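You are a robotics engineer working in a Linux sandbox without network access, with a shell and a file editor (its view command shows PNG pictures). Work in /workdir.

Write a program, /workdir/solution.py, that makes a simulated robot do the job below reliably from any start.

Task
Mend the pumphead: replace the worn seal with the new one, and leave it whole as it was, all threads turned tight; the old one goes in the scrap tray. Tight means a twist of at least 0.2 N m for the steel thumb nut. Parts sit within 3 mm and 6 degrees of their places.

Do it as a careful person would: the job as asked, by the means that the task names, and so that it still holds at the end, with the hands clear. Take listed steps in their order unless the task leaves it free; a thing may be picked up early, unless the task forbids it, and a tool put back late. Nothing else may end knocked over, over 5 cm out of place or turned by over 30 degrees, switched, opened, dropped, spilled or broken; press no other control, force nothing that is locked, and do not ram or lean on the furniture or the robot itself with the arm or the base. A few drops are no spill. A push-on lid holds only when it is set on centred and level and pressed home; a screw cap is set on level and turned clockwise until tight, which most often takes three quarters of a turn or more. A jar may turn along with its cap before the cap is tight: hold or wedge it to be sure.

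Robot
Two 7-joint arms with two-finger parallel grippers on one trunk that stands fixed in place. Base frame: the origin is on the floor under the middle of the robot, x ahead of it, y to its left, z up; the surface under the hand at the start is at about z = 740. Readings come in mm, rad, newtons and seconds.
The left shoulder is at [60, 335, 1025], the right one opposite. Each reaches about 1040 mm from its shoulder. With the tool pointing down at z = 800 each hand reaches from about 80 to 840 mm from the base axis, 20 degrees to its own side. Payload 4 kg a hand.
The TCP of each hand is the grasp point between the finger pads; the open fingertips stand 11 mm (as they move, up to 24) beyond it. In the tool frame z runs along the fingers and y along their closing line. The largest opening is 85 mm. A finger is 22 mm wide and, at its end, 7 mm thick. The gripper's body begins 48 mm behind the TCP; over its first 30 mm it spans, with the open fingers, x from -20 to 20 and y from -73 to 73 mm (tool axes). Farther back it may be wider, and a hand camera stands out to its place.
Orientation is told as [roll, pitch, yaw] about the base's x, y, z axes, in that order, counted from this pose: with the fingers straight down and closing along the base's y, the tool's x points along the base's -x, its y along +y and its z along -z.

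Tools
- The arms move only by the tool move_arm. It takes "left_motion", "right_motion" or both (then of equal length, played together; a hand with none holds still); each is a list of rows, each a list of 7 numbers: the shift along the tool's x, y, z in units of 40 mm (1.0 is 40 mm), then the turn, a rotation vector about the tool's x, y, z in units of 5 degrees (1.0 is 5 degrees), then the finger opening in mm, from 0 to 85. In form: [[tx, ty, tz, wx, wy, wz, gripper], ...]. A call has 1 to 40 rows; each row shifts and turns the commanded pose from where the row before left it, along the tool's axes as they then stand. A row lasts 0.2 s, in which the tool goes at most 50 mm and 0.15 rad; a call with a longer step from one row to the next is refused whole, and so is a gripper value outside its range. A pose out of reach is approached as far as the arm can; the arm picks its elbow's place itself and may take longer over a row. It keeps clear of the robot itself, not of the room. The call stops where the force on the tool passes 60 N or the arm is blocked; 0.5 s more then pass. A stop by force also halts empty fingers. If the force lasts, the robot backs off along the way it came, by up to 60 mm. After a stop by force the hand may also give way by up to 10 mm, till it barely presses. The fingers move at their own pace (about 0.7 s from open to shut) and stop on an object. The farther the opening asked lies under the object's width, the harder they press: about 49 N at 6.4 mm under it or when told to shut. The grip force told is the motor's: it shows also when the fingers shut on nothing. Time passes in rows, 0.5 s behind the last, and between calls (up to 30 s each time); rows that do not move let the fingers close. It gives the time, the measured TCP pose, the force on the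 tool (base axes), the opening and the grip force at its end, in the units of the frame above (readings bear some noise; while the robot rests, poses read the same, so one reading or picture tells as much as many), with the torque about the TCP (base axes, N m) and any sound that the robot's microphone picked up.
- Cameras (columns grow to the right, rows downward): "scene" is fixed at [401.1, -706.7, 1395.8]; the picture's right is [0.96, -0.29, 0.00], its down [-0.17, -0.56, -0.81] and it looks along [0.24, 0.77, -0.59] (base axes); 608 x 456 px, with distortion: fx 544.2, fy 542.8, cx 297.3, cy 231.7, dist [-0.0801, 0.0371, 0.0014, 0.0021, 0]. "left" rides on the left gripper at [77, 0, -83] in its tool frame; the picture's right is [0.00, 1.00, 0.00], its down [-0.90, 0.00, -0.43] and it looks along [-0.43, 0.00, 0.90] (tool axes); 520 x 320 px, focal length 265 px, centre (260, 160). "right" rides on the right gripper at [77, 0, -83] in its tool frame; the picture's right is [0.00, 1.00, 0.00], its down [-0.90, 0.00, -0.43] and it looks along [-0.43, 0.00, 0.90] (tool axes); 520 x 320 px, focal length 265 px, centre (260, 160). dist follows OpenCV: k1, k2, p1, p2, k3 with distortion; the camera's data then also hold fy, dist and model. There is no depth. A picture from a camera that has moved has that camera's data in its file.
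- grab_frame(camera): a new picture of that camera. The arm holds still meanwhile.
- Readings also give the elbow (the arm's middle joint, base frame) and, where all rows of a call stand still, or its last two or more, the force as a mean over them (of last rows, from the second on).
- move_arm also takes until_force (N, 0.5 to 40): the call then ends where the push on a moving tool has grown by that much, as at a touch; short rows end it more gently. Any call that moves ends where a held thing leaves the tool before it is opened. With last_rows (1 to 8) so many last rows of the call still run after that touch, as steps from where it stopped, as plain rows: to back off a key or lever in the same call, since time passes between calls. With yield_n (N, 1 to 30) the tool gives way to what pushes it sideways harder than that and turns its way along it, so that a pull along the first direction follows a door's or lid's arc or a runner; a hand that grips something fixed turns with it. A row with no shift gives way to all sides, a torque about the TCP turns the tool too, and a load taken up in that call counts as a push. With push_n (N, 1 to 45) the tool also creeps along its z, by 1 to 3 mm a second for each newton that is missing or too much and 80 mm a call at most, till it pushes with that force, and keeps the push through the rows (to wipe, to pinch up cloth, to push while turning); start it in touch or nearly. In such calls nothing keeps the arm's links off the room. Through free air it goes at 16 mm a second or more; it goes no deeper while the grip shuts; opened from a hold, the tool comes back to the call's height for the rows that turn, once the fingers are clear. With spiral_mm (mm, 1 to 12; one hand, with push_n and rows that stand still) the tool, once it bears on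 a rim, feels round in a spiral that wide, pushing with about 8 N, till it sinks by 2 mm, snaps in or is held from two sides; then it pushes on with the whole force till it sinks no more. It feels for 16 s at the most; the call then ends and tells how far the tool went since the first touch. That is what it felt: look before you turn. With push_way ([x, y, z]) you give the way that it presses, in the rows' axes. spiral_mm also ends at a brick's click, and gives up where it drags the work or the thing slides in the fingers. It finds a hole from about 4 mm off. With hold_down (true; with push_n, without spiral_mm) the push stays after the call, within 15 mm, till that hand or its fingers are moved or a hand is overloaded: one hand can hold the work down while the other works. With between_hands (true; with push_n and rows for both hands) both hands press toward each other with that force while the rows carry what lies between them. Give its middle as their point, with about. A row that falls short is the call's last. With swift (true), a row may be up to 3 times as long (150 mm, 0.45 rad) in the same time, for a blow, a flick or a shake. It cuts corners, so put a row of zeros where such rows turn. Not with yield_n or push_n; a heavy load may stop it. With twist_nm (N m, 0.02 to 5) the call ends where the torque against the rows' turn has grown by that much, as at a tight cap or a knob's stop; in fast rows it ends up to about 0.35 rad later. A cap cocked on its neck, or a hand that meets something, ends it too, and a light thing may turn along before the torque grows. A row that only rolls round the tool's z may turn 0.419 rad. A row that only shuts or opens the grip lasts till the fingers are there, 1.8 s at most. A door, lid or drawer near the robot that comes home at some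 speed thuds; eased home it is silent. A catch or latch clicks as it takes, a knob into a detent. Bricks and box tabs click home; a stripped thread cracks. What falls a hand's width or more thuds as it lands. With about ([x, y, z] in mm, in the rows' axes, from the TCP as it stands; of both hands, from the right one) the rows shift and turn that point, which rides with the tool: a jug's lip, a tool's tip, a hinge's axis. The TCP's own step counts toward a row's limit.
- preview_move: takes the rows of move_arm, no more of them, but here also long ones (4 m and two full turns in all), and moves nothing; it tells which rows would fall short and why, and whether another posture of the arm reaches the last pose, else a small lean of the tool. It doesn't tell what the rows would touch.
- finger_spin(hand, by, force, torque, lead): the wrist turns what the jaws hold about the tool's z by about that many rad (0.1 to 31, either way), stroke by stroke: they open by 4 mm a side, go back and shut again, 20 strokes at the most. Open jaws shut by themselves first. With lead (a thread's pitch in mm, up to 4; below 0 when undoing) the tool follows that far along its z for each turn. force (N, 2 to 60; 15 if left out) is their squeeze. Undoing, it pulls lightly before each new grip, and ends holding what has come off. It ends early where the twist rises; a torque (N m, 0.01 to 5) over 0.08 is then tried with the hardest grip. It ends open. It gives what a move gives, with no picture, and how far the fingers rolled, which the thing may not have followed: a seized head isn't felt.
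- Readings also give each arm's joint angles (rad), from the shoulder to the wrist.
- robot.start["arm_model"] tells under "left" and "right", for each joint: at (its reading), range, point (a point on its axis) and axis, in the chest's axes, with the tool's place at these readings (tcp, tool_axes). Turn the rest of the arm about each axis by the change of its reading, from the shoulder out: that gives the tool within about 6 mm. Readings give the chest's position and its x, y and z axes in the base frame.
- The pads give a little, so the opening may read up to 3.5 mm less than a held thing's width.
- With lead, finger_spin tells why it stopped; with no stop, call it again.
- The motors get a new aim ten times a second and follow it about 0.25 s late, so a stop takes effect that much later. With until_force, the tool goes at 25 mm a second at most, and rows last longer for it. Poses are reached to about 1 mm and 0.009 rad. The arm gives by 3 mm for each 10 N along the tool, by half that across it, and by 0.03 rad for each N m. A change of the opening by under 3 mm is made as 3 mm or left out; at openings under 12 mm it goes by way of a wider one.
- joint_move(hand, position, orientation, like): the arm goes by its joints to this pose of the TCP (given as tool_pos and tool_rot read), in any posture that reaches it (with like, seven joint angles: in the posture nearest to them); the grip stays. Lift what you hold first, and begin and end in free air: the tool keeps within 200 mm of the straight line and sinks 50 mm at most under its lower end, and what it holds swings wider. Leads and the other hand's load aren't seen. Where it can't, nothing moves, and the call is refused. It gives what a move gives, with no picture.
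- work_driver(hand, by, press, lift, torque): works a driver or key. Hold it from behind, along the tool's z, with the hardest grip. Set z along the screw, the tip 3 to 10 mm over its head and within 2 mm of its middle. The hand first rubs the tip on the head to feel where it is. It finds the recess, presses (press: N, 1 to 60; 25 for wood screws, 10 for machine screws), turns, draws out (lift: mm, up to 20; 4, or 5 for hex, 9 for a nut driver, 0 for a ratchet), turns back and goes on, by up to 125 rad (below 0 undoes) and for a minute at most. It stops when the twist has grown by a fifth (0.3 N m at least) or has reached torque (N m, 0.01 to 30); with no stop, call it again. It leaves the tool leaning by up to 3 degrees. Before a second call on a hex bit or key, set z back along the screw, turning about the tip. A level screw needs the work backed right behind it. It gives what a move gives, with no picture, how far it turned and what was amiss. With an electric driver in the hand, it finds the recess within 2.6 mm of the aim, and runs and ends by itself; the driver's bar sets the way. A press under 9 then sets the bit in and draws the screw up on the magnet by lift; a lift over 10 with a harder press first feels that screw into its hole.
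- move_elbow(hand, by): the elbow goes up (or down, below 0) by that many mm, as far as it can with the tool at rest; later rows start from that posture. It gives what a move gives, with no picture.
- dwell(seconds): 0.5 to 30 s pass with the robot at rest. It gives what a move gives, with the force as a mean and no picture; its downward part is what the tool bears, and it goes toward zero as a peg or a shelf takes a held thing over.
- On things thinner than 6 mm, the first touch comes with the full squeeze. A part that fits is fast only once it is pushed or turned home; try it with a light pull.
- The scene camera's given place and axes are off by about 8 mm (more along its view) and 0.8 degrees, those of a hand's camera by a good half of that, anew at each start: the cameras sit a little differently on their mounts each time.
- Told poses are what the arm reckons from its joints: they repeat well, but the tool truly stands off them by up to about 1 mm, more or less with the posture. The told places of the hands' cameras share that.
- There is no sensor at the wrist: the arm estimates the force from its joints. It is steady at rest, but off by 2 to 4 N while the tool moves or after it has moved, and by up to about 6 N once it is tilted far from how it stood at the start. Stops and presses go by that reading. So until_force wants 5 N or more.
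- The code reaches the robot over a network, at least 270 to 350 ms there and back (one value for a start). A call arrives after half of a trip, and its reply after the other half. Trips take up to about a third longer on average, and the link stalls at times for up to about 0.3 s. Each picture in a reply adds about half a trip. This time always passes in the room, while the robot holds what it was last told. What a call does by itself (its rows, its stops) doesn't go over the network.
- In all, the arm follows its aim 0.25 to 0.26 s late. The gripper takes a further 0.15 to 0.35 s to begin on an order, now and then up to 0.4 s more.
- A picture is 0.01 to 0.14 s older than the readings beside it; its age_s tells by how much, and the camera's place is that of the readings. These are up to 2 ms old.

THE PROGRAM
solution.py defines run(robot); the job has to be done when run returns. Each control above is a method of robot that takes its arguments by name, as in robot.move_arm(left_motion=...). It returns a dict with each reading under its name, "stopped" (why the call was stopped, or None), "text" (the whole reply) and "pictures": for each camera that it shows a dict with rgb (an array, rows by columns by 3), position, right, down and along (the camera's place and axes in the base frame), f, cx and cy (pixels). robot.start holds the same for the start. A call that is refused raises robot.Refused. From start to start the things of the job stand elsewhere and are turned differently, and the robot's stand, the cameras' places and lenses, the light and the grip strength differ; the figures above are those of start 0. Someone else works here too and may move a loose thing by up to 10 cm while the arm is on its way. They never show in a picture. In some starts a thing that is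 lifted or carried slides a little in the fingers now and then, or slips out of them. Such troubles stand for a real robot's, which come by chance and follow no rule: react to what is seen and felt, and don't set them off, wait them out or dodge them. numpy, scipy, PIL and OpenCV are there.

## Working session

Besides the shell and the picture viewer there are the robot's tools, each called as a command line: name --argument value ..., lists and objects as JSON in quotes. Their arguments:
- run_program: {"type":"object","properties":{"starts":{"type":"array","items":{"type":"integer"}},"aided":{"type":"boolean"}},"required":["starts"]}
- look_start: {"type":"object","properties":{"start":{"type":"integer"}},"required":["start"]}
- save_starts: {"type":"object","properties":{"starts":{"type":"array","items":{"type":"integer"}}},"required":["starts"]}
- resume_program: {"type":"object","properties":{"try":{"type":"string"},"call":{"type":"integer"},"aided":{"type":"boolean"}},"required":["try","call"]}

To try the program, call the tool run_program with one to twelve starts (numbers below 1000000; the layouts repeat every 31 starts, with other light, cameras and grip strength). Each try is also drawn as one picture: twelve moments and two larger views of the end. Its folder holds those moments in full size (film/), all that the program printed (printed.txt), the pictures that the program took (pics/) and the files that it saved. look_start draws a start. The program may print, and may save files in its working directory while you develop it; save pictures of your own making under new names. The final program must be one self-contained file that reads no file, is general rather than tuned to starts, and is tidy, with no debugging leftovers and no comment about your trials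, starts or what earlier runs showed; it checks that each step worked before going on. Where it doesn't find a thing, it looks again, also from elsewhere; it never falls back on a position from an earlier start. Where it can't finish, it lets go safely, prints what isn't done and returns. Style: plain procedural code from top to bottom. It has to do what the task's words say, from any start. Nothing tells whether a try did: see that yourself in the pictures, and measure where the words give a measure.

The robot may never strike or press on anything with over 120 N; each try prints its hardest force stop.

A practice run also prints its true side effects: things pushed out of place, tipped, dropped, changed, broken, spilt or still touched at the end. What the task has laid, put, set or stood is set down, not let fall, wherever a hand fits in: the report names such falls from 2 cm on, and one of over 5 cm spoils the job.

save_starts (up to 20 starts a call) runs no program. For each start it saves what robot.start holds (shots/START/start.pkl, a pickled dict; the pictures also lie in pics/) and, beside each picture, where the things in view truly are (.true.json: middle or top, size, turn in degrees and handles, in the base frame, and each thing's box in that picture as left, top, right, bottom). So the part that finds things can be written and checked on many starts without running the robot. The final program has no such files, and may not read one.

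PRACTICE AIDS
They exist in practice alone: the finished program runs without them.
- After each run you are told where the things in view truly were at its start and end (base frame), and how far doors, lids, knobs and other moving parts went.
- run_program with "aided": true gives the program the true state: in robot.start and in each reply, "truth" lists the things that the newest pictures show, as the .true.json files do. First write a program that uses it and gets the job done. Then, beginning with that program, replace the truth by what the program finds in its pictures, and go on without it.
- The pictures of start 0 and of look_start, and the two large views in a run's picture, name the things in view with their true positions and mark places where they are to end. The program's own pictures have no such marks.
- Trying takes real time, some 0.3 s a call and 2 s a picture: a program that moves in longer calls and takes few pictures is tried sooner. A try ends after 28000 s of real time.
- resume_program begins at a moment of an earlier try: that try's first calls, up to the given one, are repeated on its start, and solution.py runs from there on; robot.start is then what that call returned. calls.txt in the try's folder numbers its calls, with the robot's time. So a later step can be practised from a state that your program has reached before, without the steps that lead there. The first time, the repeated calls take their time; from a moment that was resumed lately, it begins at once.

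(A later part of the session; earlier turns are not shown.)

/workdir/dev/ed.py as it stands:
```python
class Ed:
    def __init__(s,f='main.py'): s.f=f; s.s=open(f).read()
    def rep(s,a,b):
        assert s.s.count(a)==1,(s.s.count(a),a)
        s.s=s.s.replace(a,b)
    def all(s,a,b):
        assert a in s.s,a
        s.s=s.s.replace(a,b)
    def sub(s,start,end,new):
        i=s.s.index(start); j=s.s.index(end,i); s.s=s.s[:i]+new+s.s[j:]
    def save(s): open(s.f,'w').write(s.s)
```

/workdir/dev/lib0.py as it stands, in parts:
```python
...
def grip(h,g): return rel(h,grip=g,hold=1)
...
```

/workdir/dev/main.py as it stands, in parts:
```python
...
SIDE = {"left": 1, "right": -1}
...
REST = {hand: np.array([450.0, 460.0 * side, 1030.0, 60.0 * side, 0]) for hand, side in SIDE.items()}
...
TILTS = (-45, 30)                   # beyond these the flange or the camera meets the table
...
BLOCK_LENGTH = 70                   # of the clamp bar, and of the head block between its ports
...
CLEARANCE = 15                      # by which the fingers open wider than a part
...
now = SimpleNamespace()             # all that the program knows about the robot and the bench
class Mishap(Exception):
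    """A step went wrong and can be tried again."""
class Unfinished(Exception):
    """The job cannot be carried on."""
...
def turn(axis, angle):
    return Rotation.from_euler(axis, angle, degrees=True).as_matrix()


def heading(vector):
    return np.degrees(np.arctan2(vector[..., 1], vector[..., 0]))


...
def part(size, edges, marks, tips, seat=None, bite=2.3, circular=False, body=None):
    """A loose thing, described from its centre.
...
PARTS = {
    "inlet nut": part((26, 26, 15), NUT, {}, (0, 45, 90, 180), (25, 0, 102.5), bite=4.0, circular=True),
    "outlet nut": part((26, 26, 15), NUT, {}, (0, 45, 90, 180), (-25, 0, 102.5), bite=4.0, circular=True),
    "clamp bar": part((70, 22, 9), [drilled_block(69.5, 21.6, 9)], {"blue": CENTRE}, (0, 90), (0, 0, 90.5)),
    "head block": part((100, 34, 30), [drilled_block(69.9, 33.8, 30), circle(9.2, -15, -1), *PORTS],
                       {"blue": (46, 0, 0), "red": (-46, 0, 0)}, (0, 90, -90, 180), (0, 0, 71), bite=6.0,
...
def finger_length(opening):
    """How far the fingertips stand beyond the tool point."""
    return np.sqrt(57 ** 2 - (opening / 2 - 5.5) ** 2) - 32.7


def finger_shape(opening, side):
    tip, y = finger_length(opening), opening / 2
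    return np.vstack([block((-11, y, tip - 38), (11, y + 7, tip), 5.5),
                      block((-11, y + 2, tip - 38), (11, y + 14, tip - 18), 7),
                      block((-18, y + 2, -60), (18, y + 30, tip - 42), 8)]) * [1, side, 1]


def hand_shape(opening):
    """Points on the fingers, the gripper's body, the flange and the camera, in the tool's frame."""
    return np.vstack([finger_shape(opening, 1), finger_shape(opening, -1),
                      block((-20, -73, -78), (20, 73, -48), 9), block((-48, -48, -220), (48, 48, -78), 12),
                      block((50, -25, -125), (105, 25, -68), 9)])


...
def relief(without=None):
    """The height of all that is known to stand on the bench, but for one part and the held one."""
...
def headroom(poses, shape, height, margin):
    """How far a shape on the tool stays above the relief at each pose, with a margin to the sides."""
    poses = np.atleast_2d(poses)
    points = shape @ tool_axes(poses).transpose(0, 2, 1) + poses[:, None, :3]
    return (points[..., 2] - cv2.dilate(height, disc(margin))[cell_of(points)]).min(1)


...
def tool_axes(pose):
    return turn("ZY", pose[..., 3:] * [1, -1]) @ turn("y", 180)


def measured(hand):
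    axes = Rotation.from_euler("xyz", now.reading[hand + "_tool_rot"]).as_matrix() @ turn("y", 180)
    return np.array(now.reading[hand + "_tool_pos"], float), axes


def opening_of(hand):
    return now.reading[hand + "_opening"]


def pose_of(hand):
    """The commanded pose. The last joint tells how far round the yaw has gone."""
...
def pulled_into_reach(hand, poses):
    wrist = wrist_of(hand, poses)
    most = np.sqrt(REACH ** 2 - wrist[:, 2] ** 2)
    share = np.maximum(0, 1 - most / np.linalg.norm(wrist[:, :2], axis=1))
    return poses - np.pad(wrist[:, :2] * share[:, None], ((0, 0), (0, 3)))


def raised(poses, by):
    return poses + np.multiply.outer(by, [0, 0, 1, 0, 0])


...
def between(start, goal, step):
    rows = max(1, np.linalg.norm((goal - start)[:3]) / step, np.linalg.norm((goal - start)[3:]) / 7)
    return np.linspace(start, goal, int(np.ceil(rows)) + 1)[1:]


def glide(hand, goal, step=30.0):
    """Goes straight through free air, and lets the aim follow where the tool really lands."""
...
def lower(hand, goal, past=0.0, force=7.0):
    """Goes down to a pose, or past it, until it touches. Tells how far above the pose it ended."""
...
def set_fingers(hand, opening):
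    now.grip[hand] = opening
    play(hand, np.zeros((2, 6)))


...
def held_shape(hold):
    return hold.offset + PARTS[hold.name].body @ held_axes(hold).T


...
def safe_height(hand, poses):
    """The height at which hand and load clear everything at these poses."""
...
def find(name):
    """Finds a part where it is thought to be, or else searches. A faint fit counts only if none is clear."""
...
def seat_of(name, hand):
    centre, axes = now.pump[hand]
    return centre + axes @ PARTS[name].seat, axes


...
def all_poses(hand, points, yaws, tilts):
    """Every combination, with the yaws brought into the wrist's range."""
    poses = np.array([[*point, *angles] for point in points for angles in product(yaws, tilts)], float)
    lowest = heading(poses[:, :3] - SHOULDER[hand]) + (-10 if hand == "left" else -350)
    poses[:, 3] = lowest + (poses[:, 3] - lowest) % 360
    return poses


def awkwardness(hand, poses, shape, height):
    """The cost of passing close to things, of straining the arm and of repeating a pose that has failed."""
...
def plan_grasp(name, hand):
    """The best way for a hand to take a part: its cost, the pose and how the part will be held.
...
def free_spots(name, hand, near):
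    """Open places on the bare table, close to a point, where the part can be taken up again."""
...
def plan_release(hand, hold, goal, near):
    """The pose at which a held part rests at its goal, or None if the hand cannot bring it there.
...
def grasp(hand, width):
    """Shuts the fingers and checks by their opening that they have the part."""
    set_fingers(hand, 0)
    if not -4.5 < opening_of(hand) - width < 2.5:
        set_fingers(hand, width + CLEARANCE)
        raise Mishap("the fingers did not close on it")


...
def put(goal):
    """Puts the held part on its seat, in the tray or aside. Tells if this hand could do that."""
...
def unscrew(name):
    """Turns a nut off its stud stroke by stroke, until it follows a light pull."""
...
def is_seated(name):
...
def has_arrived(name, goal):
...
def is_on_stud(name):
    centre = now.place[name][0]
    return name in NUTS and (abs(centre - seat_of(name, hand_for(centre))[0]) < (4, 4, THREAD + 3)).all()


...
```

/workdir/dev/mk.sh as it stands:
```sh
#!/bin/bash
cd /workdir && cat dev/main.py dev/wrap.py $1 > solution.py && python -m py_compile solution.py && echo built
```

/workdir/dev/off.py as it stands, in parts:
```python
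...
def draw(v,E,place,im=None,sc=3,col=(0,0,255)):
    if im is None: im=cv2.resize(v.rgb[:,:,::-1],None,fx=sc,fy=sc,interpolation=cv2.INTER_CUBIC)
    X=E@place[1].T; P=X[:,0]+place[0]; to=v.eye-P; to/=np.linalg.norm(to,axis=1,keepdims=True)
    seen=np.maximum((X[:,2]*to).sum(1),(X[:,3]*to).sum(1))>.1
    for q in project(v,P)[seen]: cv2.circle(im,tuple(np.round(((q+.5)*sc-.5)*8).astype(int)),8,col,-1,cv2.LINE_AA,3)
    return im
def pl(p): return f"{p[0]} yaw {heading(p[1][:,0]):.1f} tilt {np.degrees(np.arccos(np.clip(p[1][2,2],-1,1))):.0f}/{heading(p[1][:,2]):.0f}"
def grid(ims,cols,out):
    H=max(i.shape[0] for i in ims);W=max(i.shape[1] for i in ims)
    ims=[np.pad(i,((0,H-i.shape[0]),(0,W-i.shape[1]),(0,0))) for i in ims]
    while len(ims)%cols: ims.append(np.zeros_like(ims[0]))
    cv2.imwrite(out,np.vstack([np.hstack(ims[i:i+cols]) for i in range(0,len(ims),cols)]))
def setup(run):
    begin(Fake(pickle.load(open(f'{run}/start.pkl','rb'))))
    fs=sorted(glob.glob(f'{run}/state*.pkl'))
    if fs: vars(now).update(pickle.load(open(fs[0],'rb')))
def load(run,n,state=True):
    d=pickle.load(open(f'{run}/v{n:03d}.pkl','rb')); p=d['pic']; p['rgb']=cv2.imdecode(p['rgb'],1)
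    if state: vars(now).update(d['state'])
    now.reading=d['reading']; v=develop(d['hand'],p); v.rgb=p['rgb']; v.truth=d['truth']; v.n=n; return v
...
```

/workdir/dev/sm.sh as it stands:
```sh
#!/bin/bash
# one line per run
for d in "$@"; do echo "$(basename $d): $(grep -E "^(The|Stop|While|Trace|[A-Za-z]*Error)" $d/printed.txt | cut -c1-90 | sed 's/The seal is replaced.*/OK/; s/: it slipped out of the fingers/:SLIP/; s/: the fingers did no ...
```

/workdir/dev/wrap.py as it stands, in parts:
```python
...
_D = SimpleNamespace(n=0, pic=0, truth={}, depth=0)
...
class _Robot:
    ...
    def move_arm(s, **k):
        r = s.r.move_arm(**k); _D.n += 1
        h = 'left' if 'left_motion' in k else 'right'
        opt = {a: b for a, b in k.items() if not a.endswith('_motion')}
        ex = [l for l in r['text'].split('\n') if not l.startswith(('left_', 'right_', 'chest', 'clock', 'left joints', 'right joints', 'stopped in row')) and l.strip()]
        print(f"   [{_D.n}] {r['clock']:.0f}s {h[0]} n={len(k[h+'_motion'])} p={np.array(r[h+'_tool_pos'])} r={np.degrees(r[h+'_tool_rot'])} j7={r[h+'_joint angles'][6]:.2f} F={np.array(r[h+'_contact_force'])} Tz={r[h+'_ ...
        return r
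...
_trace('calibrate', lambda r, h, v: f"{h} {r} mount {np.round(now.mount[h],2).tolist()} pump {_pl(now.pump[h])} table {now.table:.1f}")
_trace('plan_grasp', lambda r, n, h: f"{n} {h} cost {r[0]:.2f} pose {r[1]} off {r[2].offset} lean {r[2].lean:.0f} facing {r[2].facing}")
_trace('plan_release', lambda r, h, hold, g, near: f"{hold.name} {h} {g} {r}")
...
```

```bash
cd /workdir; dev/sm.sh runs/028*
```

```text
028_start34: outlet nut:SLIP. head block:SLIP. worn seal:SLIP. Stopped: the worn seal lies where the fingers cannot take it. Not done: worn seal (tray),   | none 0 oor 0 pics 38
028_start35: clamp bar:SLIP. worn seal:SLIP. head block:SLIP. clamp bar:SLIP. Stopped: the clamp bar lies where the fingers cannot take it. Not done: clamp bar (seat),   | none 18 oor 0 pics 140
028_start37: head block:SLIP. worn seal:SLIP. Stopped: the worn seal lies where the fingers cannot take it. Not done: worn seal (tray),   | none 0 oor 0 pics 33
028_start40: inlet nut:SLIP. outlet nut:SLIP. clamp bar:SLIP. new seal:SLIP. clamp bar:SLIP. Stopped: the outlet nut lies where the fingers cannot take it. Not done: outlet nut (seat)  | none 0 oor 0 pics 48
028_start41: inlet nut:SLIP. clamp bar:SLIP. worn seal:SLIP. new seal: the fingers landed on something. new seal:SLIP. clamp bar: the fingers landed on something. clamp bar: the fingers landed on something. clamp bar: the fingers landed on something. clamp bar: the fingers landed on something. clamp bar: the fingers landed on something. clamp bar: the fingers landed on something. clamp bar: the fingers landed on something. clamp bar: the fingers landed on something. clamp bar: the fingers landed on something. clamp bar: the fingers landed on something. clamp bar: the fingers landed on something. clamp bar: the fingers landed on something.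 clamp bar: the fingers landed on something. clamp bar: the fingers landed on something. Stopped: the clamp bar could not be brought to its place. Not done: clamp bar (seat), outl  | none 0 oor 0 pics 75
028_start44: outlet nut:SLIP. clamp bar:SLIP. new seal:SLIP. new seal:SLIP. inlet nut:SLIP. inlet nut:SLIP. OK  | none 29 oor 0 pics 172
```

```bash
cd /workdir; for s in 34 37 40 35 41; do echo "#### $s"; grep -E "^(==|The|Stop|Trace|DRILL|  find|  plan_grasp|  lower)" runs/028_start$s/printed.txt | sed 's/ ([0-9.]*s cpu)//' | cut -c1-150 | tail -7; done; grep -h DRILL runs/028*/printed.txt | cut -c1-90
```

```text
#### 34
DRILL drop ('worn seal', 'tray') at [659.2  12.8 882.9] pump [638.4 149.1 739.6]
The worn seal: it slipped out of the fingers.
  find: scrap tray [671.8 -69.5 749. ] yaw -144.0 tilt 0/0 TRUE [672. -69. 751.] yaw -54.0 tilt 0 err [-0.2 -0.5 -2. ]
  find: worn seal [665.3  -7.  749.6] yaw -142.7 tilt 92/128 TRUE [666.  -7. 749.] yaw -142.0 tilt 90 err [-0.7  0.   0.6]
  plan_grasp: worn seal left cost 1037.78 pose [658.    2.5 774.8 127.5 -45. ] off [-9.4  0.  26.3] lean 47 facing 0
  plan_grasp: worn seal right cost 1037.90 pose [ 658.     2.5  774.8 -232.5  -45. ] off [-9.4  0.  26.3] lean 47 facing 0
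Stopped: the worn seal lies where the fingers cannot take it. Not done: worn seal (tray), new seal (seat), head block (seat), clamp bar (seat), outlet
#### 37
DRILL drop ('worn seal', 'tray') at [ 654.4 -178.3  883.5] pump [ 637.8 -100.1  740. ]
The worn seal: it slipped out of the fingers.
  find: scrap tray [ 670.6 -249.6  750.5] yaw -176.4 tilt 0/0 TRUE [ 671. -249.  751.] yaw -87.0 tilt 0 err [-0.4 -0.6 -0.5]
  find: worn seal [ 613.2 -203.3  746.2] yaw -174.3 tilt 89/94 TRUE [ 613. -202.  749.] yaw 4.0 tilt 90 err [ 0.2 -1.3 -2.8]
  plan_grasp: worn seal left cost 1123.84 pose [ 612.6 -194.6  784.9  274.4   10. ] off [-1.9  0.  39.6] lean -79 facing 0
  plan_grasp: worn seal right cost 1123.41 pose [ 612.6 -194.6  784.9  -85.6   10. ] off [-1.9  0.  39.6] lean -79 facing 0
Stopped: the worn seal lies where the fingers cannot take it. Not done: worn seal (tray), new seal (seat), head block (seat), clamp bar (seat), outlet
#### 40
  lower: -0.0
  find: clamp bar [638.1  51.2 831.2] yaw 90.6 tilt 0/0 TRUE [638.  50. 831.] yaw -90.0 tilt 0 err [0.1 1.2 0.2]
== outlet nut -> seat at call 304, 780s
  find: outlet nut [585.9 -36.2 754.7] yaw 156.3 tilt 89/66 TRUE [586. -36. 753.] yaw 156.0 tilt 90 err [-0.1 -0.2  1.7]
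  plan_grasp: outlet nut left cost 1087.82 pose [587.2 -33.  786.6  66.3 -10. ] off [-2.2  0.  32. ] lean 79 facing 0
  plan_grasp: outlet nut right cost 1091.61 pose [ 585.9  -36.2  787.9 -113.7    0. ] off [ 0.   0.  33.2] lean -89 facing 0
Stopped: the outlet nut lies where the fingers cannot take it. Not done: outlet nut (seat), inlet nut (seat).
#### 35
  plan_grasp: clamp bar left cost 1071.62 pose [564.   66.4 779.4  70.4   0. ] off [-5.  -0.  35.1] lean 0 facing 180
  plan_grasp: clamp bar right cost 1071.61 pose [ 564.    66.4  779.4 -109.6    0. ] off [ 5.   0.  35.1] lean 0 facing 0
  find: outlet nut [570.8 -18.8 745.4] yaw 50.3 tilt 178/-6 TRUE [571. -18. 747.] yaw 137.0 tilt 180 err [-0.2 -0.8 -1.6]
  find: clamp bar [565.6  71.5 744.3] yaw -109.8 tilt 0/0 TRUE [566.  71. 744.] yaw -110.0 tilt 0 err [-0.4  0.5  0.3]
  plan_grasp: clamp bar left cost 1071.52 pose [563.9  66.8 779.4  70.2   0. ] off [-5.  -0.  35.1] lean 0 facing 180
  plan_grasp: clamp bar right cost 1071.61 pose [ 563.9   66.8  779.4 -109.8    0. ] off [ 5.   0.  35.1] lean 0 facing 0
Stopped: the clamp bar lies where the fingers cannot take it. Not done: clamp bar (seat), outlet nut (seat), inlet nut (seat).
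#### 41
The clamp bar: the fingers landed on something.
  find: clamp bar [592.  -55.3 743.7] yaw -96.3 tilt 0/0 TRUE [593. -56. 744.] yaw -97.0 tilt 0 err [-1.   0.7 -0.3]
  plan_grasp: clamp bar left cost 33.22 pose [592.  -55.3 765.5 263.7   0. ] off [ 0.   0.  21.7] lean 0 facing 0
  plan_grasp: clamp bar right cost 33.03 pose [592.  -55.3 765.5 -96.3   0. ] off [ 0.   0.  21.7] lean 0 facing 0
  lower: 11.8
The clamp bar: the fingers landed on something.
Stopped: the clamp bar could not be brought to its place. Not done: clamp bar (seat), outlet nut (seat), inlet nut (seat).
DRILL drop ('outlet nut', 'aside') at [598.  117.8 885.3] pump [638.4 149.1 739.6]
DRILL drop ('head block', 'aside') at [582.3 117.9 889.4] pump [638.4 149.1 739.6]
DRILL drop ('worn seal', 'tray') at [659.2  12.8 882.9] pump [638.4 149.1 739.6]
DRILL drop ('clamp bar', 'aside') at [607.7  77.7 882.5] pump [637.   50.2 739.9]
DRILL drop ('worn seal', 'tray') at [634.7  31.9 883.1] pump [637.   50.2 739.9]
DRILL drop ('head block', 'seat') at [613.9  69.  888.7] pump [637.   50.2 739.9]
DRILL drop ('inlet nut', 'seat') at [530.8 -18.3 818.9] pump [637.   50.2 739.9]
DRILL drop ('head block', 'aside') at [442.6 -99.8 889. ] pump [ 637.8 -100.1  740. ]
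DRILL drop ('worn seal', 'tray') at [ 654.4 -178.3  883.5] pump [ 637.8 -100.1  740. ]
DRILL drop ('inlet nut', 'aside') at [562.8  78.6 887.1] pump [638.   51.4 740.7]
DRILL drop ('outlet nut', 'aside') at [629.1  23.7 886.6] pump [638.   51.4 740.7]
DRILL drop ('clamp bar', 'aside') at [531.5  25.2 884.4] pump [638.   51.4 740.7]
DRILL drop ('new seal', 'seat') at [621.6  50.6 885.2] pump [638.   51.4 740.7]
DRILL drop ('clamp bar', 'seat') at [544.   30.7 883.3] pump [638.   51.4 740.7]
DRILL drop ('inlet nut', 'aside') at [646.5 -72.5 885.5] pump [687.3 -99.2 739.3]
DRILL drop ('clamp bar', 'aside') at [609.8 -53.9 882.9] pump [687.3 -99.2 739.3]
DRILL drop ('worn seal', 'tray') at [ 677.9 -152.6  883. ] pump [687.3 -99.2 739.3]
DRILL drop ('inlet nut', 'seat') at [619.8 -52.6 827.7] pump [687.3 -99.2 739.3]
DRILL drop ('clamp bar', 'aside') at [ 587.3 -100.   883. ] pump [638.4 -99.2 739.9]
DRILL drop ('new seal', 'seat') at [545.8 200.3 811.7] pump [ 637.3 -100.8  739.9]
DRILL drop ('inlet nut', 'seat') at [589.9 -46.9 884.2] pump [638.4 -99.2 739.9]
```

```bash
cd /workdir; cat > /tmp/a.py <<'E'
import sys; sys.path.insert(0,'/workdir/dev')
from off import *
ims=[]
for s,name in ((34,'worn seal'),(37,'worn seal'),(40,'outlet nut'),(35,'clamp bar'),(41,'clamp bar')):
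    run=f'runs/028_start{s}'; setup(run)
    n=int(sorted(glob.glob(run+'/v*.pkl'))[-1][-7:-4]); v=load(run,n)
    im=draw(v,PARTS[name].edges[::3],now.place[name],sc=1); ims.append(cv2.resize(im,None,fx=1.3,fy=1.3))
grid(ims,2,'/tmp/a.png')
E
python /tmp/a.py
```

```text
(no output)
```

View /tmp/a.png

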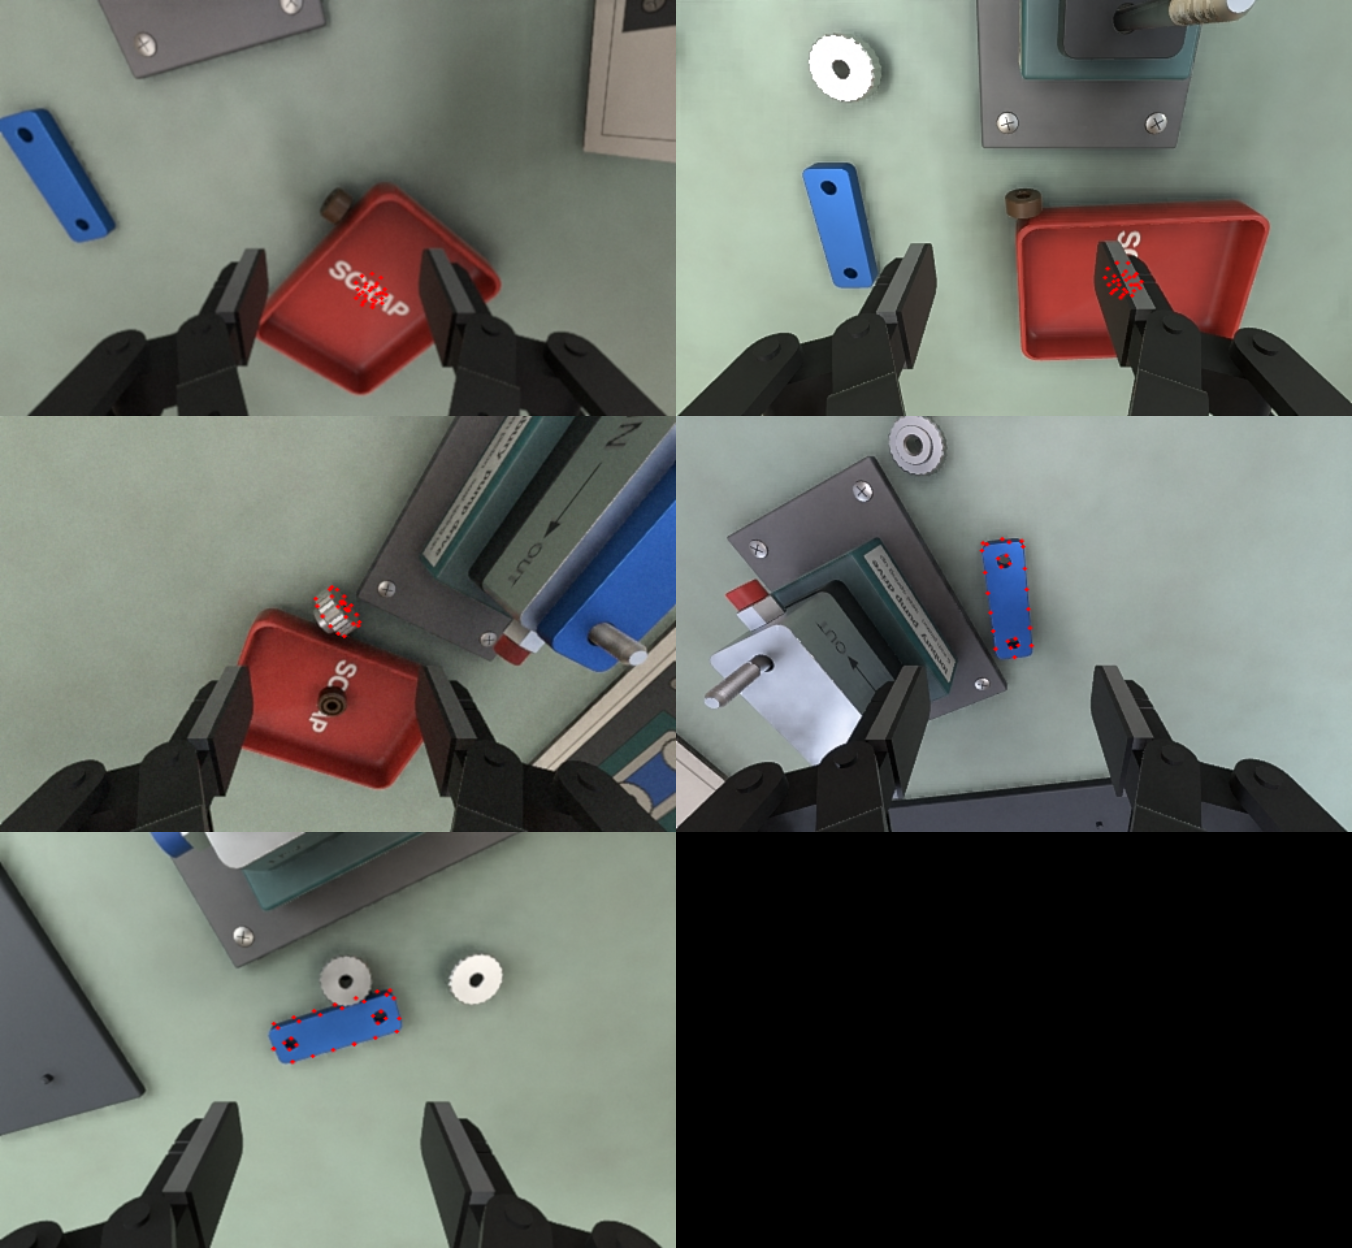

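```bash
cd /workdir/dev; cp main.py main_v5.py; cat > /tmp/e.py <<'E'
from ed import Ed
e=Ed()
e.rep("from itertools import product\n","from contextlib import suppress\nfrom itertools import product\n")
e.rep("from scipy.optimize import","from scipy.ndimage import maximum_filter1d\nfrom scipy.optimize import")
e.rep('''def glide(hand, goal, step=30.0):
    """Goes straight through free air, and lets the aim follow where the tool really lands."""
    follow(hand, pulled_into_reach(hand, between(pose_of(hand), goal, step)))
''','''def glide(hand, poses, step=30.0):
    """Goes straight from pose to pose through free air, and lets the aim follow where the tool really lands."""
    way = np.vstack([pose_of(hand), poses])
    follow(hand, pulled_into_reach(hand, np.vstack([between(a, b, step) for a, b in zip(way, way[1:])])))
''')
e.rep('''turn("YZ", [hold.lean + 180, hold.facing])''','''turn("YZX", [hold.lean + 180, hold.facing, hold.tip])''')
e.sub("def safe_height(","# ---------------------------------------------------------------- seeing",'''def safe_heights(hand, poses):
    """The heights at which hand and load clear everything at these poses."""
    shape = hand_shape(min(85.0, max(opening_of(hand), now.grip[hand])))
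    if now.hold:
        shape = np.vstack([shape, held_shape(now.hold)])
    height = np.maximum(relief(), now.table + 30) if now.pump else np.float32(now.ground + now.table + 150)
    return np.atleast_2d(poses)[:, 2] + 9 - headroom(poses, shape, height, 14)


def travel(hand, goal, opening=None):
    """Takes an empty hand up, across and down to the goal, or to the lowest safe height above it."""
    if now.hand != hand:
        travel(now.hand, REST[now.hand])
        now.hand = hand
    start = pose_of(hand)
    goal = raised(goal, max(0, safe_heights(hand, goal)[0] - goal[2]))
    over = safe_heights(hand, pulled_into_reach(hand, np.vstack([start, between(start, goal, 8)]))).max()
    if over > start[2] + 1:
        glide(hand, raised(start, over - start[2]), 16)
    if opening is not None:
        now.grip[hand] = opening
    glide(hand, raised(goal, max(0, over - goal[2])), 35)
    if over > goal[2] + 1:
        glide(hand, goal, 20)


def carry(hand, goal):
    """Takes a load to the lowest safe height above the goal, on each stretch no higher than need be."""
    start = pose_of(hand)
    goal = raised(goal, max(0, safe_heights(hand, goal)[0] - goal[2]))
    way = pulled_into_reach(hand, np.vstack([start, between(start, goal, 12)]))
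    over = maximum_filter1d(safe_heights(hand, way), 3)
    way[:, 2] = np.minimum(np.maximum.accumulate(over), np.maximum.accumulate(over[::-1])[::-1])
    if over[0] > start[2] + 1:
        glide(hand, raised(start, over[0] - start[2]), 8)
    glide(hand, np.vstack([way[1:], goal]), 20)


''')
e.rep('''    for failed in now.failed:
        alike = np.cos(np.radians(poses[:, 3] - failed[3]))
        cost += (alike ** 8 * 2 + (alike > 0.9)) * (np.linalg.norm(poses[:, :3] - failed[:3], axis=1) < 40)
    return cost + 1000''','''    repeats = 0
    for failed in now.failed:
        alike = np.cos(np.radians(poses[:, 3] - failed[3]))
        repeats += (alike ** 8 * 2 + (alike > 0.9)) * (np.linalg.norm(poses[:, :3] - failed[:3], axis=1) < 40)
    return cost + repeats ** 2 / 2 + 1000''')
e.sub("def plan_grasp","def free_spots",'''def plan_grasp(name, hand, lengthwise):
    """Plans how a hand takes a part. Gives the cost, the pose and how the part will be held.

    Lengthwise, the fingers close along the axis about which the part topples, so that tilting the
    tool can turn it upright. Crosswise, it stays as it lies.
    """
    thing = PARTS[name]
    centre, axes = seat_of(name, hand) if is_seated(name) else now.place[name]
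    disc_lies_flat = thing.circular and abs(axes[2, 2]) > 0.98
    if thing.circular and not disc_lies_flat:
        axes = axes @ turn("z", heading(axes[2]) - 90)
    toppled = np.degrees(np.arctan2(axes[2, 1], axes[2, 2]))
    tip = 90 * round(toppled / 90)
    width, depth = thing.size[[2, 1] if tip % 180 else [1, 2]]
    bite, slack = thing.bite, 21  # how far the fingers reach past the centre, and may stand beside it
    if thing.circular:
        depth, slack = thing.size[2], 7 if disc_lies_flat else 11
    if lengthwise and thing.circular:
        tip, width = 0, thing.size[0]
    elif lengthwise:
        tip, width, bite, slack = 0, BLOCK_LENGTH, min(bite, 7 - depth / 2), 11  # clear of the ports
    axes = axes @ turn("x", -tip)
    closing = axes[:, 0 if lengthwise else 1]

    yaws = heading(closing) + np.arange(90, 450, 10 if disc_lies_flat and lengthwise else 180)
    centred = all_poses(hand, [centre], yaws, (0, 10, 20, 30, -10, -20, -30, -45))
    beside = np.repeat([by for by in (0, 5, -5, 10.5, -10.5, 20, -20) if abs(by) < slack], len(centred))
    poses = np.resize(centred, (len(beside), 5))
    tool, length = tool_axes(poses), finger_length(width)
    poses[:, :3] -= tool[:, :, 2] * (length - bite) + tool[:, :, 0] * beside[:, None]

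    shape = np.vstack([hand_shape(width + CLEARANCE), finger_shape(width, 1), finger_shape(width, -1)])
    height = relief(name)
    rise = np.maximum(0, 1.5 - headroom(poses, shape, height, 2))
    poses = raised(poses, rise)
    offset = np.einsum("nij,ni->nj", tool, centre - poses[:, :3])
    short = offset[:, 2] - length
    lean = np.degrees(np.arctan2(-tool[:, :, 0] @ axes[:, 2], -tool[:, :, 2] @ axes[:, 2]))
    turning = abs(lean) / 10 + abs(lean - lean.clip(*TILTS)) / 2
    misses = (short > depth / 2 - 2) | (abs(offset[:, 0]) > slack) | (abs(closing[2]) > 0.6)
    cost = (awkwardness(hand, poses, shape, height) + rise + abs(offset[:, 0]) / 4 + turning - turning.min()
            + 10 * np.maximum(0, short + min(0, bite)) + 1000 * misses)
    best = cost.argmin()
    facing = 90 * lengthwise + 180 * (tool[best, :, 1] @ closing < 0)
    hold = SimpleNamespace(name=name, width=width, offset=offset[best], lean=lean[best], facing=facing, tip=tip)
    detour = lengthwise != (thing.circular or abs(toppled) > 20)
    return cost[best] + 30 * detour, poses[best], hold


''')
e.rep("if abs(hold.lean) > 15 or hold.facing % 180:","if abs(hold.lean) > 15 or hold.tip or hold.width != thing.size[1] or abs(hold.offset[0]) > 9:")
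e.rep('''        points, tilts = free_spots(hold.name, hand, near), [np.clip(hold.lean, *TILTS)]
''','''        points = free_spots(hold.name, hand, near)
        tilts = np.clip(hold.lean, *TILTS) * np.array([1, 0.5, 0] if abs(hold.lean) > 15 else [1])
''')
e.rep('''    cost = np.linalg.norm(poses[:, :2] - points[0][:2], axis=1) / 30
''','''    cost = np.linalg.norm(poses[:, :2] - points[0][:2], axis=1) / 30
    if goal == "aside":
        cost += abs(poses[:, 4] - tilts[0]) / 2
''')
e.sub("def take(name, goal)","def measure_hold",'''def neighbours(name):
    """The loose things that lie close to a part."""
    return [other for other in PARTS if other != name and not is_seated(other)
            and np.linalg.norm(now.place[other][0] - now.place[name][0])
            < (PARTS[other].size[0] + PARTS[name].size[0]) / 2 + 30]


def take(name, goal):
    """Grips a part in the best way there is, or else a neighbour that is in the way. Tells if it could."""
    movable = [other for other in neighbours(name) if other not in ("worn seal", "scrap tray")]
    plans = []
    for other, hand, lengthwise in product([name] + movable, SIDE, (True, False)):
        cost, pose, hold = plan_grasp(other, hand, lengthwise)
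        cost += 35 if other != name else 2 * (plan_release(hand, hold, goal, pose) is None)
        plans.append((cost + 0.3 * (hand != now.hand), hand, pose, hold))
    cost, hand, pose, hold = min(plans, key=lambda plan: plan[0])
    if cost >= 1000:
        return False
    now.failed.append(pose)
    now.sure.discard(hold.name)
    now.done.discard(hold.name)
    travel(hand, pose, hold.width + CLEARANCE)
    set_fingers(hand, hold.width + CLEARANCE)
    if lower(hand, pose) > 3:
        raise Mishap("the fingers landed on something")
    grasp(hand, hold.width)
    now.failed.pop()
    now.hold = hold
    return True


''')
e.rep('''        travel(hand, pose)
        if not checked:''','''        carry(hand, pose)
        if not checked:''')
e.rep("    if abs(hold.lean - pose[4]) < 10:","    if abs(hold.lean - pose[4]) < 10 and not hold.tip:")
e.rep("lean=0.0, facing=0)","lean=0.0, facing=0, tip=0)")
e.sub("def make_room","def bring","")
e.sub("    for _ in range(14):","def withdraw",'''    for attempt in range(16):
        try:
            if now.hold and not put("aside"):
                raise Unfinished(f"there is no room for the {now.hold.name}")
            if goal == "tray":
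                find("scrap tray")
            find(name)
            if has_arrived(name, goal) and (goal == "aside" or name in now.done):
                return
            for other in neighbours(name) if attempt else ():
                with suppress(Unfinished):
                    find(other)  # a fall may have shifted it
            if is_on_stud(name):
                unscrew(name)
            elif not take(name, goal):
                if has_arrived(name, goal):
                    return
                raise Unfinished(f"the {name} lies where the fingers cannot take it")
            if now.hold.name == name:
                put(goal)
        except Mishap as mishap:
            print(f"The {name}: {mishap}.")
    raise Unfinished(f"the {name} could not be brought to its place")


''')
e.save()
E
PYTHONPATH=. python /tmp/e.py; python -c "import main"; awk 'length>120' main.py
python - <<'E'
s=open('/workdir/dev/wrap.py').read()
s=s.replace('''lambda r, n, h: f"{n} {h} cost {r[0]:.2f}''','''lambda r, n, h, l: f"{n} {h} {'L' if l else 'X'} tip {r[2].tip} cost {r[0]:.2f}''')
open('/workdir/dev/wrap.py','w').write(s)
E
cat > drill.py <<'E'

# ======== drop drill (development only) ========
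_DROP = SimpleNamespace(rng=None, count={}, P=0.45, most=1)
_follow = follow
def follow(hand, poses, **options):
    if _DROP.rng is None:
        _DROP.rng = np.random.default_rng(int(now.robot.start['pictures']['left']['rgb'].sum()) + _SEED)
    poses = np.array(poses)
    if now.hold and not options and np.linalg.norm((poses[-1] - pose_of(hand))[:2]) > 40:
        key = (now.hold.name, _D.step)
        if _DROP.count.get(key, 0) < _DROP.most and _DROP.rng.random() < _DROP.P:
            _DROP.count[key] = _DROP.count.get(key, 0) + 1
            k = int(_DROP.rng.integers(0, len(poses)))
            if k: _follow(hand, poses[:k])
            print(f"DRILL drop {key} at {measured(hand)[0]} pump {now.pump[hand][0]}")
            now.robot.move_arm(**{hand + '_motion': [[0, 0, 0, 0, 0, 0, float(min(85, now.hold.width + 12))]] * 3})
            now.robot.move_arm(**{hand + '_motion': [[0, 0, 0, 0, 0, 0, 0]] * 2})
            poses = poses[k:]
    return _follow(hand, poses, **options)
_bring2 = bring
def bring(name, goal):
    _D.step = goal
    return _bring2(name, goal)
_SEED = 3
E
cat > /tmp/a.py <<'E'
import sys; sys.path.insert(0,'/workdir/dev')
from off import *
import re
for s,name,goal in ((34,'worn seal','tray'),(37,'worn seal','tray'),(40,'outlet nut','seat'),(35,'clamp bar','seat'),(41,'clamp bar','seat')):
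    run=f'runs/028_start{s}'; setup(run)
    n=int(sorted(glob.glob(run+'/v*.pkl'))[-1][-7:-4]); v=load(run,n); now.failed=[]
    if s==34: now.place[name]=(np.array([665.3,-7,749.6]),turn('z',128+90)@turn('x',92))
    if s==37: now.place[name]=(np.array([613.2,-203.3,746.2]),turn('z',94+90)@turn('x',89))
    print(s,n,pl(now.place[name]),neighbours(name))
    for h in SIDE:
        for l in (True,False):
            t=time.time(); c,p,hold=plan_grasp(name,h,l); r=plan_release(h,hold,'aside',p)
            print(f'  {h} {l} {c:.1f}',p,hold.offset,f'lean {hold.lean:.0f}',hold.facing,hold.tip,hold.width,r,f'{time.time()-t:.1f}s')
E
cd ..; python /tmp/a.py
```

```text
34 231 [665.3  -7.  749.6] yaw -142.0 tilt 92/128 ['scrap tray']
  left True 21.7 [654.6   6.7 767.6 128.  -20. ] [10.2 -0.  22.8] lean 72 90 0 18.0 [618.7   7.8 773.5  59.6  30. ] 0.3s
  left False 1133.8 [658.9 -12.  786.5 218.  -45. ] [-20.3   0.   31.8] lean -45 0 90 9.0 [613.   14.1 785.3 149.6 -45. ] 0.2s
  right True 14.1 [654.6   6.7 767.6 -52.   20. ] [-10.2   0.   22.8] lean -72 270 0 18.0 [ 617.7    1.4  770.8 -105.1  -45. ] 0.2s
  right False 1133.6 [ 658.9  -12.   786.5 -142.   -45. ] [-20.3   0.   31.8] lean -45 0 90 9.0 [ 617.9    2.2  785.3 -105.1  -45. ] 0.2s
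37 237 [ 613.2 -203.3  746.2] yaw -176.0 tilt 89/94 ['scrap tray']
  left True 1024.3 [ 612.5 -192.8  768.1  274.     0. ] [-10.5   0.   21.9] lean -89 270 0 18.0 [ 454.  -193.   772.1   60.2  -45. ] 0.2s
  left False 1173.5 [ 605.1 -203.9  787.9  184.   -45. ] [-23.8  -0.   35.3] lean -45 0 90 9.0 [ 454.  -192.9  790.5   60.2  -45. ] 0.2s
  right True 23.6 [ 612.5 -192.8  768.1  -86.     0. ] [-10.5   0.   21.9] lean -89 270 0 18.0 [ 560.1 -298.1  772.1  -89.2  -45. ] 0.2s
  right False 1174.1 [ 605.1 -203.9  787.9 -176.   -45. ] [-23.8   0.   35.3] lean -45 0 90 9.0 [ 560.1 -298.1  790.5  -89.2  -45. ] 0.2s
40 307 [586.1 -36.1 754.7] yaw 156.3 tilt 89/66 ['scrap tray']
  left True 1106.1 [584.8 -39.  788.8  66.3 -20. ] [-14.6   0.   31. ] lean 69 90 0 26.0 [515.6 -14.1 770.5  30.   30. ] 0.2s
  left False 1105.7 [579.8 -33.3 789.  156.3 -45. ] [-19.4   0.   29.2] lean -45 0 90 15.0 [538.2   6.7 787.9 105.  -45. ] 0.2s
  right True 1108.8 [ 583.4  -42.1  787.6 -113.7  -45. ] [-18.7   0.   28. ] lean -134 270 0 26.0 [541.7  -6.3 786.5 -74.8 -45. ] 0.2s
  right False 1105.8 [ 579.8  -33.3  789.  -203.7  -45. ] [-19.4   0.   29.2] lean -45 0 90 15.0 [541.8  -6.7 787.9 -74.8 -45. ] 0.2s
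35 563 [565.7  71.1 744.3] yaw -109.6 tilt 0/0 []
  left True 40.5 [563.2  72.  760.8 160.4 -30. ] [-6.1 -0.  15.6] lean -30 90 0 70 [520.   72.6 760.9  90.1 -30. ] 0.2s
  left False 1100.0 [558.   49.6 766.1 250.4 -45. ] [ 0.6  0.  31.6] lean -45 0 0 22.0 [520.   72.8 766.2  90.1 -45. ] 0.2s
  right True 32.4 [560.9  72.8 758.  -19.6   0. ] [-5.  -0.  13.8] lean 0 270 0 70 [517.5  74.3 758.1 -60.    0. ] 0.1s
  right False 1099.8 [ 558.    49.6  766.1 -109.6  -45. ] [ 0.6  0.  31.6] lean -45 0 0 22.0 [520.   27.2 766.2 -90.  -45. ] 0.2s
41 414 [592.3 -55.2 744. ] yaw -96.3 tilt 0/0 ['inlet nut', 'outlet nut']
  left True 30.6 [592.3 -55.2 757.8  -6.3   0. ] [ 0.   0.  13.8] lean 0 270 0 70 [530.  -70.  757.5  60.    0. ] 0.1s
  left False 1.0 [592.3 -55.2 765.7  83.7   0. ] [ 0.   0.  21.7] lean 0 180 0 22.0 [530.  -70.  765.5  60.    0. ] 0.1s
  right True 30.9 [592.3 -55.2 757.8  -6.3   0. ] [ 0.   0.  13.8] lean 0 270 0 70 [ 530.   -70.   757.5 -209.9    0. ] 0.1s
  right False 1.1 [ 592.3  -55.2  765.7 -276.3    0. ] [ 0.   0.  21.7] lean 0 180 0 22.0 [ 530.   -70.   765.5 -209.9    0. ] 0.1s
```

```bash
cd /workdir/dev; cat > /tmp/e.py <<'E'
from ed import Ed
e=Ed()
e.rep('''    yaws = heading(closing) + np.arange(90, 450, 10 if disc_lies_flat and lengthwise else 180)
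''','''    skews = range(-90, 90, 10) if disc_lies_flat else range(-24, 25, 12) if thing.circular else [0]
    yaws = heading(closing) + np.add.outer([90, 270], skews if lengthwise else [0]).ravel()
''')
e.rep('''    best = cost.argmin()
    facing''','''    if not disc_lies_flat:
        cost += 100 * (1 - abs(tool[:, :, 1] @ closing) / np.hypot(*closing[:2]))
    best = cost.argmin()
    facing''')
e.save()
E
PYTHONPATH=. python /tmp/e.py; cd ..; python /tmp/a.py | grep -A4 -E "^(34|37|40)"
```

```text
34 231 [665.3  -7.  749.6] yaw -142.0 tilt 92/128 ['scrap tray']
  left True 19.1 [657.7   8.6 769.1 296.   20. ] [-9.6 -0.  24.2] lean -72 270 0 18.0 [611.1  15.2 771.5 149.6 -45. ] 0.4s
  left False 1133.8 [658.9 -12.  786.5 218.  -45. ] [-20.3   0.   31.8] lean -45 0 90 9.0 [613.   14.1 785.3 149.6 -45. ] 0.2s
  right True 14.1 [654.6   6.7 767.6 -52.   20. ] [-10.2   0.   22.8] lean -72 270 0 18.0 [ 617.7    1.4  770.8 -105.1  -45. ] 0.3s
  right False 1133.6 [ 658.9  -12.   786.5 -142.   -45. ] [-20.3   0.   31.8] lean -45 0 90 9.0 [ 617.9    2.2  785.3 -105.1  -45. ] 0.2s
37 237 [ 613.2 -203.3  746.2] yaw -176.0 tilt 89/94 ['scrap tray']
  left True 1024.4 [ 612.5 -192.8  768.1  274.     0. ] [-10.5   0.   21.9] lean -89 270 0 18.0 [ 454.  -193.   772.1   60.2  -45. ] 0.3s
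  left False 1173.5 [ 605.1 -203.9  787.9  184.   -45. ] [-23.8  -0.   35.3] lean -45 0 90 9.0 [ 454.  -192.9  790.5   60.2  -45. ] 0.2s
  right True 23.7 [ 612.5 -192.8  768.1  -86.     0. ] [-10.5   0.   21.9] lean -89 270 0 18.0 [ 560.1 -298.1  772.1  -89.2  -45. ] 0.3s
  right False 1174.1 [ 605.1 -203.9  787.9 -176.   -45. ] [-23.8   0.   35.3] lean -45 0 90 9.0 [ 560.1 -298.1  790.5  -89.2  -45. ] 0.2s
40 307 [586.1 -36.1 754.7] yaw 156.3 tilt 89/66 ['scrap tray']
  left True 30.8 [586.1 -31.1 774.5 270.3   0. ] [-5.  -0.  19.8] lean -89 270 0 26.0 [537.3  10.1 768.4 105.  -45. ] 0.3s
  left False 1105.7 [579.8 -33.3 789.  156.3 -45. ] [-19.4   0.   29.2] lean -45 0 90 15.0 [538.2   6.7 787.9 105.  -45. ] 0.2s
  right True 30.4 [586.1 -31.1 774.5 -89.7   0. ] [-5.  -0.  19.8] lean -89 270 0 26.0 [542.7 -10.1 768.4 -74.8 -45. ] 0.4s
  right False 1105.8 [ 579.8  -33.3  789.  -203.7  -45. ] [-19.4   0.   29.2] lean -45 0 90 15.0 [541.8  -6.7 787.9 -74.8 -45. ] 0.2s
```

```bash
cd /workdir; python dev/mkres.py 028_start34 231 'bring("worn seal","tray")'
```

```text
built
```

resume_program --try "runs/028_start34" --call 231 --aided true

```text
start 34: the program ran to its end; ended at 678 s after 29 calls; force stops 0; side effects: ph nut1 on the floor; picture: runs/029_start34/film.png
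truly, at the start (base frame, mm): wash housing middle [638.0, 150.0, 789.0], turned -90.0 degrees; seal middle [745.0, 174.0, 744.0], turned 38.0 degrees; steel head block middle [638.0, 150.0, 811.0], turned -90.0 degrees; clamp bar middle [638.0, 150.0, 830.0], turned -90.0 degrees; steel thumb nut middle [638.0, 175.0, 842.0], turned -90.0 degrees; steel thumb nut middle [638.0, 125.0, 842.0], turned -90.0 degrees; scrap top [672.0, -69.0, 744.0], turned -54.0 degrees; dark parts board middle [535.0, 334.0, 746.0], turned -85.0 degrees; scrap tray middle [672.0, -69.0, 751.0], turned -54.0 degrees
truly, at the end (base frame, mm): wash housing middle [638.0, 150.0, 789.0], turned -90.0 degrees; seal middle [745.0, 174.0, 744.0], turned 38.0 degrees; steel head block middle [445.0, 123.0, 755.0], turned -90.0 degrees; clamp bar middle [531.0, 40.0, 744.0], turned -90.0 degrees; steel thumb nut middle [540.0, 172.0, 747.0], turned -86.0 degrees; steel thumb nut middle [293.0, 643.0, 11.0], turned -29.0 degrees; worn seal middle [677.0, -77.0, 753.0], turned -148.0 degrees; scrap top [672.0, -69.0, 744.0], turned -54.0 degrees; scrap tray middle [672.0, -69.0, 751.0], turned -54.0 degrees; dark parts board middle [535.0, 334.0, 746.0], turned -85.0 degrees; pump leaflet middle [895.0, 198.0, 873.0], turned -92.0 degrees
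                                                                                                                                                                                                                                                                                                                                                                                                                                                                                                                                                                                                                                                                                                                                                                                                                                                                                                                                                                                                                                                                                                                                                                                                                                                                                                                                                                                                                                                                                                                                                                                                                                                                                                                                                                                                                                                                                                                                                                                                                                                                                                                                                                                                                                                                                                                                                                                                                                                                                                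                                                                                                  .
```

```bash
cd /workdir; python dev/mkres.py 028_start37 237 'bring("worn seal","tray")'
```

```text
built
```

resume_program --try "runs/028_start37" --call 237 --aided true

```text
start 37: the program ran to its end; ended at 656 s after 23 calls; force stops 0; side effects: none; picture: runs/030_start37/film.png
truly, at the start (base frame, mm): wash housing middle [638.0, -100.0, 789.0], turned -90.0 degrees; seal middle [707.0, 6.0, 744.0], turned 85.0 degrees; steel head block middle [638.0, -100.0, 811.0], turned -90.0 degrees; clamp bar middle [638.0, -100.0, 830.0], turned -90.0 degrees; steel thumb nut middle [638.0, -75.0, 842.0], turned -90.0 degrees; steel thumb nut middle [638.0, -125.0, 842.0], turned -90.0 degrees; scrap top [671.0, -249.0, 744.0], turned -87.0 degrees; dark parts board middle [590.0, 113.0, 746.0], turned -93.0 degrees; scrap tray middle [671.0, -249.0, 751.0], turned -87.0 degrees
truly, at the end (base frame, mm): wash housing middle [638.0, -100.0, 789.0], turned -89.0 degrees; backup ring middle [638.0, -100.0, 800.0], turned -89.0 degrees; seal middle [707.0, 6.0, 744.0], turned 85.0 degrees; steel head block middle [443.0, -100.0, 755.0], turned -85.0 degrees; clamp bar middle [519.0, -219.0, 744.0], turned -90.0 degrees; steel thumb nut middle [539.0, -71.0, 747.0], turned -125.0 degrees; steel thumb nut middle [539.0, -140.0, 747.0], turned -134.0 degrees; worn seal middle [672.0, -253.0, 753.0], turned 179.0 degrees; scrap top [671.0, -249.0, 744.0], turned -87.0 degrees; scrap tray middle [671.0, -249.0, 751.0], turned -87.0 degrees; pump leaflet middle [923.0, -68.0, 873.0], turned -89.0 degrees; dark parts board middle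 [590.0, 113.0, 746.0], turned -93.0 degrees
                                                                                                                                                                                                                                                                                                                                                                                                                                                                                                                                                                                                                                                                                                                                                                                                                                                                                                                                                                                                                                                                                                                                                                                                                                                                                                                                                                                                                                                                                                                                                                                                                                                                                                                                                                                                                                                                                                                                                                                                                                                                                                                                                                                                                                                                                                                                                                                                                                                   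                                                                                                                                               .
```

```bash
cd /workdir; python dev/mkres.py 028_start40 307 'bring("outlet nut","seat")'
```

```text
built
```

resume_program --try "runs/028_start40" --call 307 --aided true

```text
start 40: the program ran to its end; ended at 1185 s after 136 calls; force stops 0; side effects: none; picture: runs/031_start40/film.png
truly, at the start (base frame, mm): wash housing middle [638.0, 50.0, 789.0], turned -90.0 degrees; seal middle [587.0, 36.0, 749.0], turned 87.0 degrees; steel head block middle [638.0, 50.0, 811.0], turned -90.0 degrees; clamp bar middle [638.0, 50.0, 830.0], turned -90.0 degrees; steel thumb nut middle [638.0, 75.0, 842.0], turned -90.0 degrees; steel thumb nut middle [638.0, 25.0, 842.0], turned -90.0 degrees; scrap top [611.0, -88.0, 744.0], turned -88.0 degrees; dark parts board middle [506.0, 282.0, 746.0], turned -128.0 degrees; scrap tray middle [611.0, -88.0, 751.0], turned -88.0 degrees
truly, at the end (base frame, mm): wash housing middle [638.0, 50.0, 789.0], turned -90.0 degrees; steel head block middle [638.0, 51.0, 811.0], turned -90.0 degrees; clamp bar middle [638.0, 50.0, 830.0], turned -90.0 degrees; steel thumb nut middle [560.0, 85.0, 747.0], turned -130.0 degrees; steel thumb nut middle [638.0, 25.0, 842.0], turned 169.0 degrees; worn seal middle [612.0, -92.0, 748.0], turned -83.0 degrees; scrap top [612.0, -93.0, 744.0], turned -87.0 degrees; scrap tray middle [612.0, -93.0, 751.0], turned -87.0 degrees; pump leaflet middle [858.0, 69.0, 873.0], turned -90.0 degrees; dark parts board middle [506.0, 282.0, 746.0], turned -128.0 degrees; manifold lid middle [638.0, -760.0, 768.0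], turned -180.0 degrees
                                                                                                                                                                                                                                                                                                                                                                                                                                                                                                                                                                                                                                                                                                                                                                                                                                                                                                                                                                                                                                                                                                                                                                                                                                                                                                                                                                                                                                                                                                                                                                                                                                                                                                                                                                                                                                                                                                                                                                                                                                                                                                                                                                                                                                                                                                                                                                                                                                                                       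                                                                                                                           .
```

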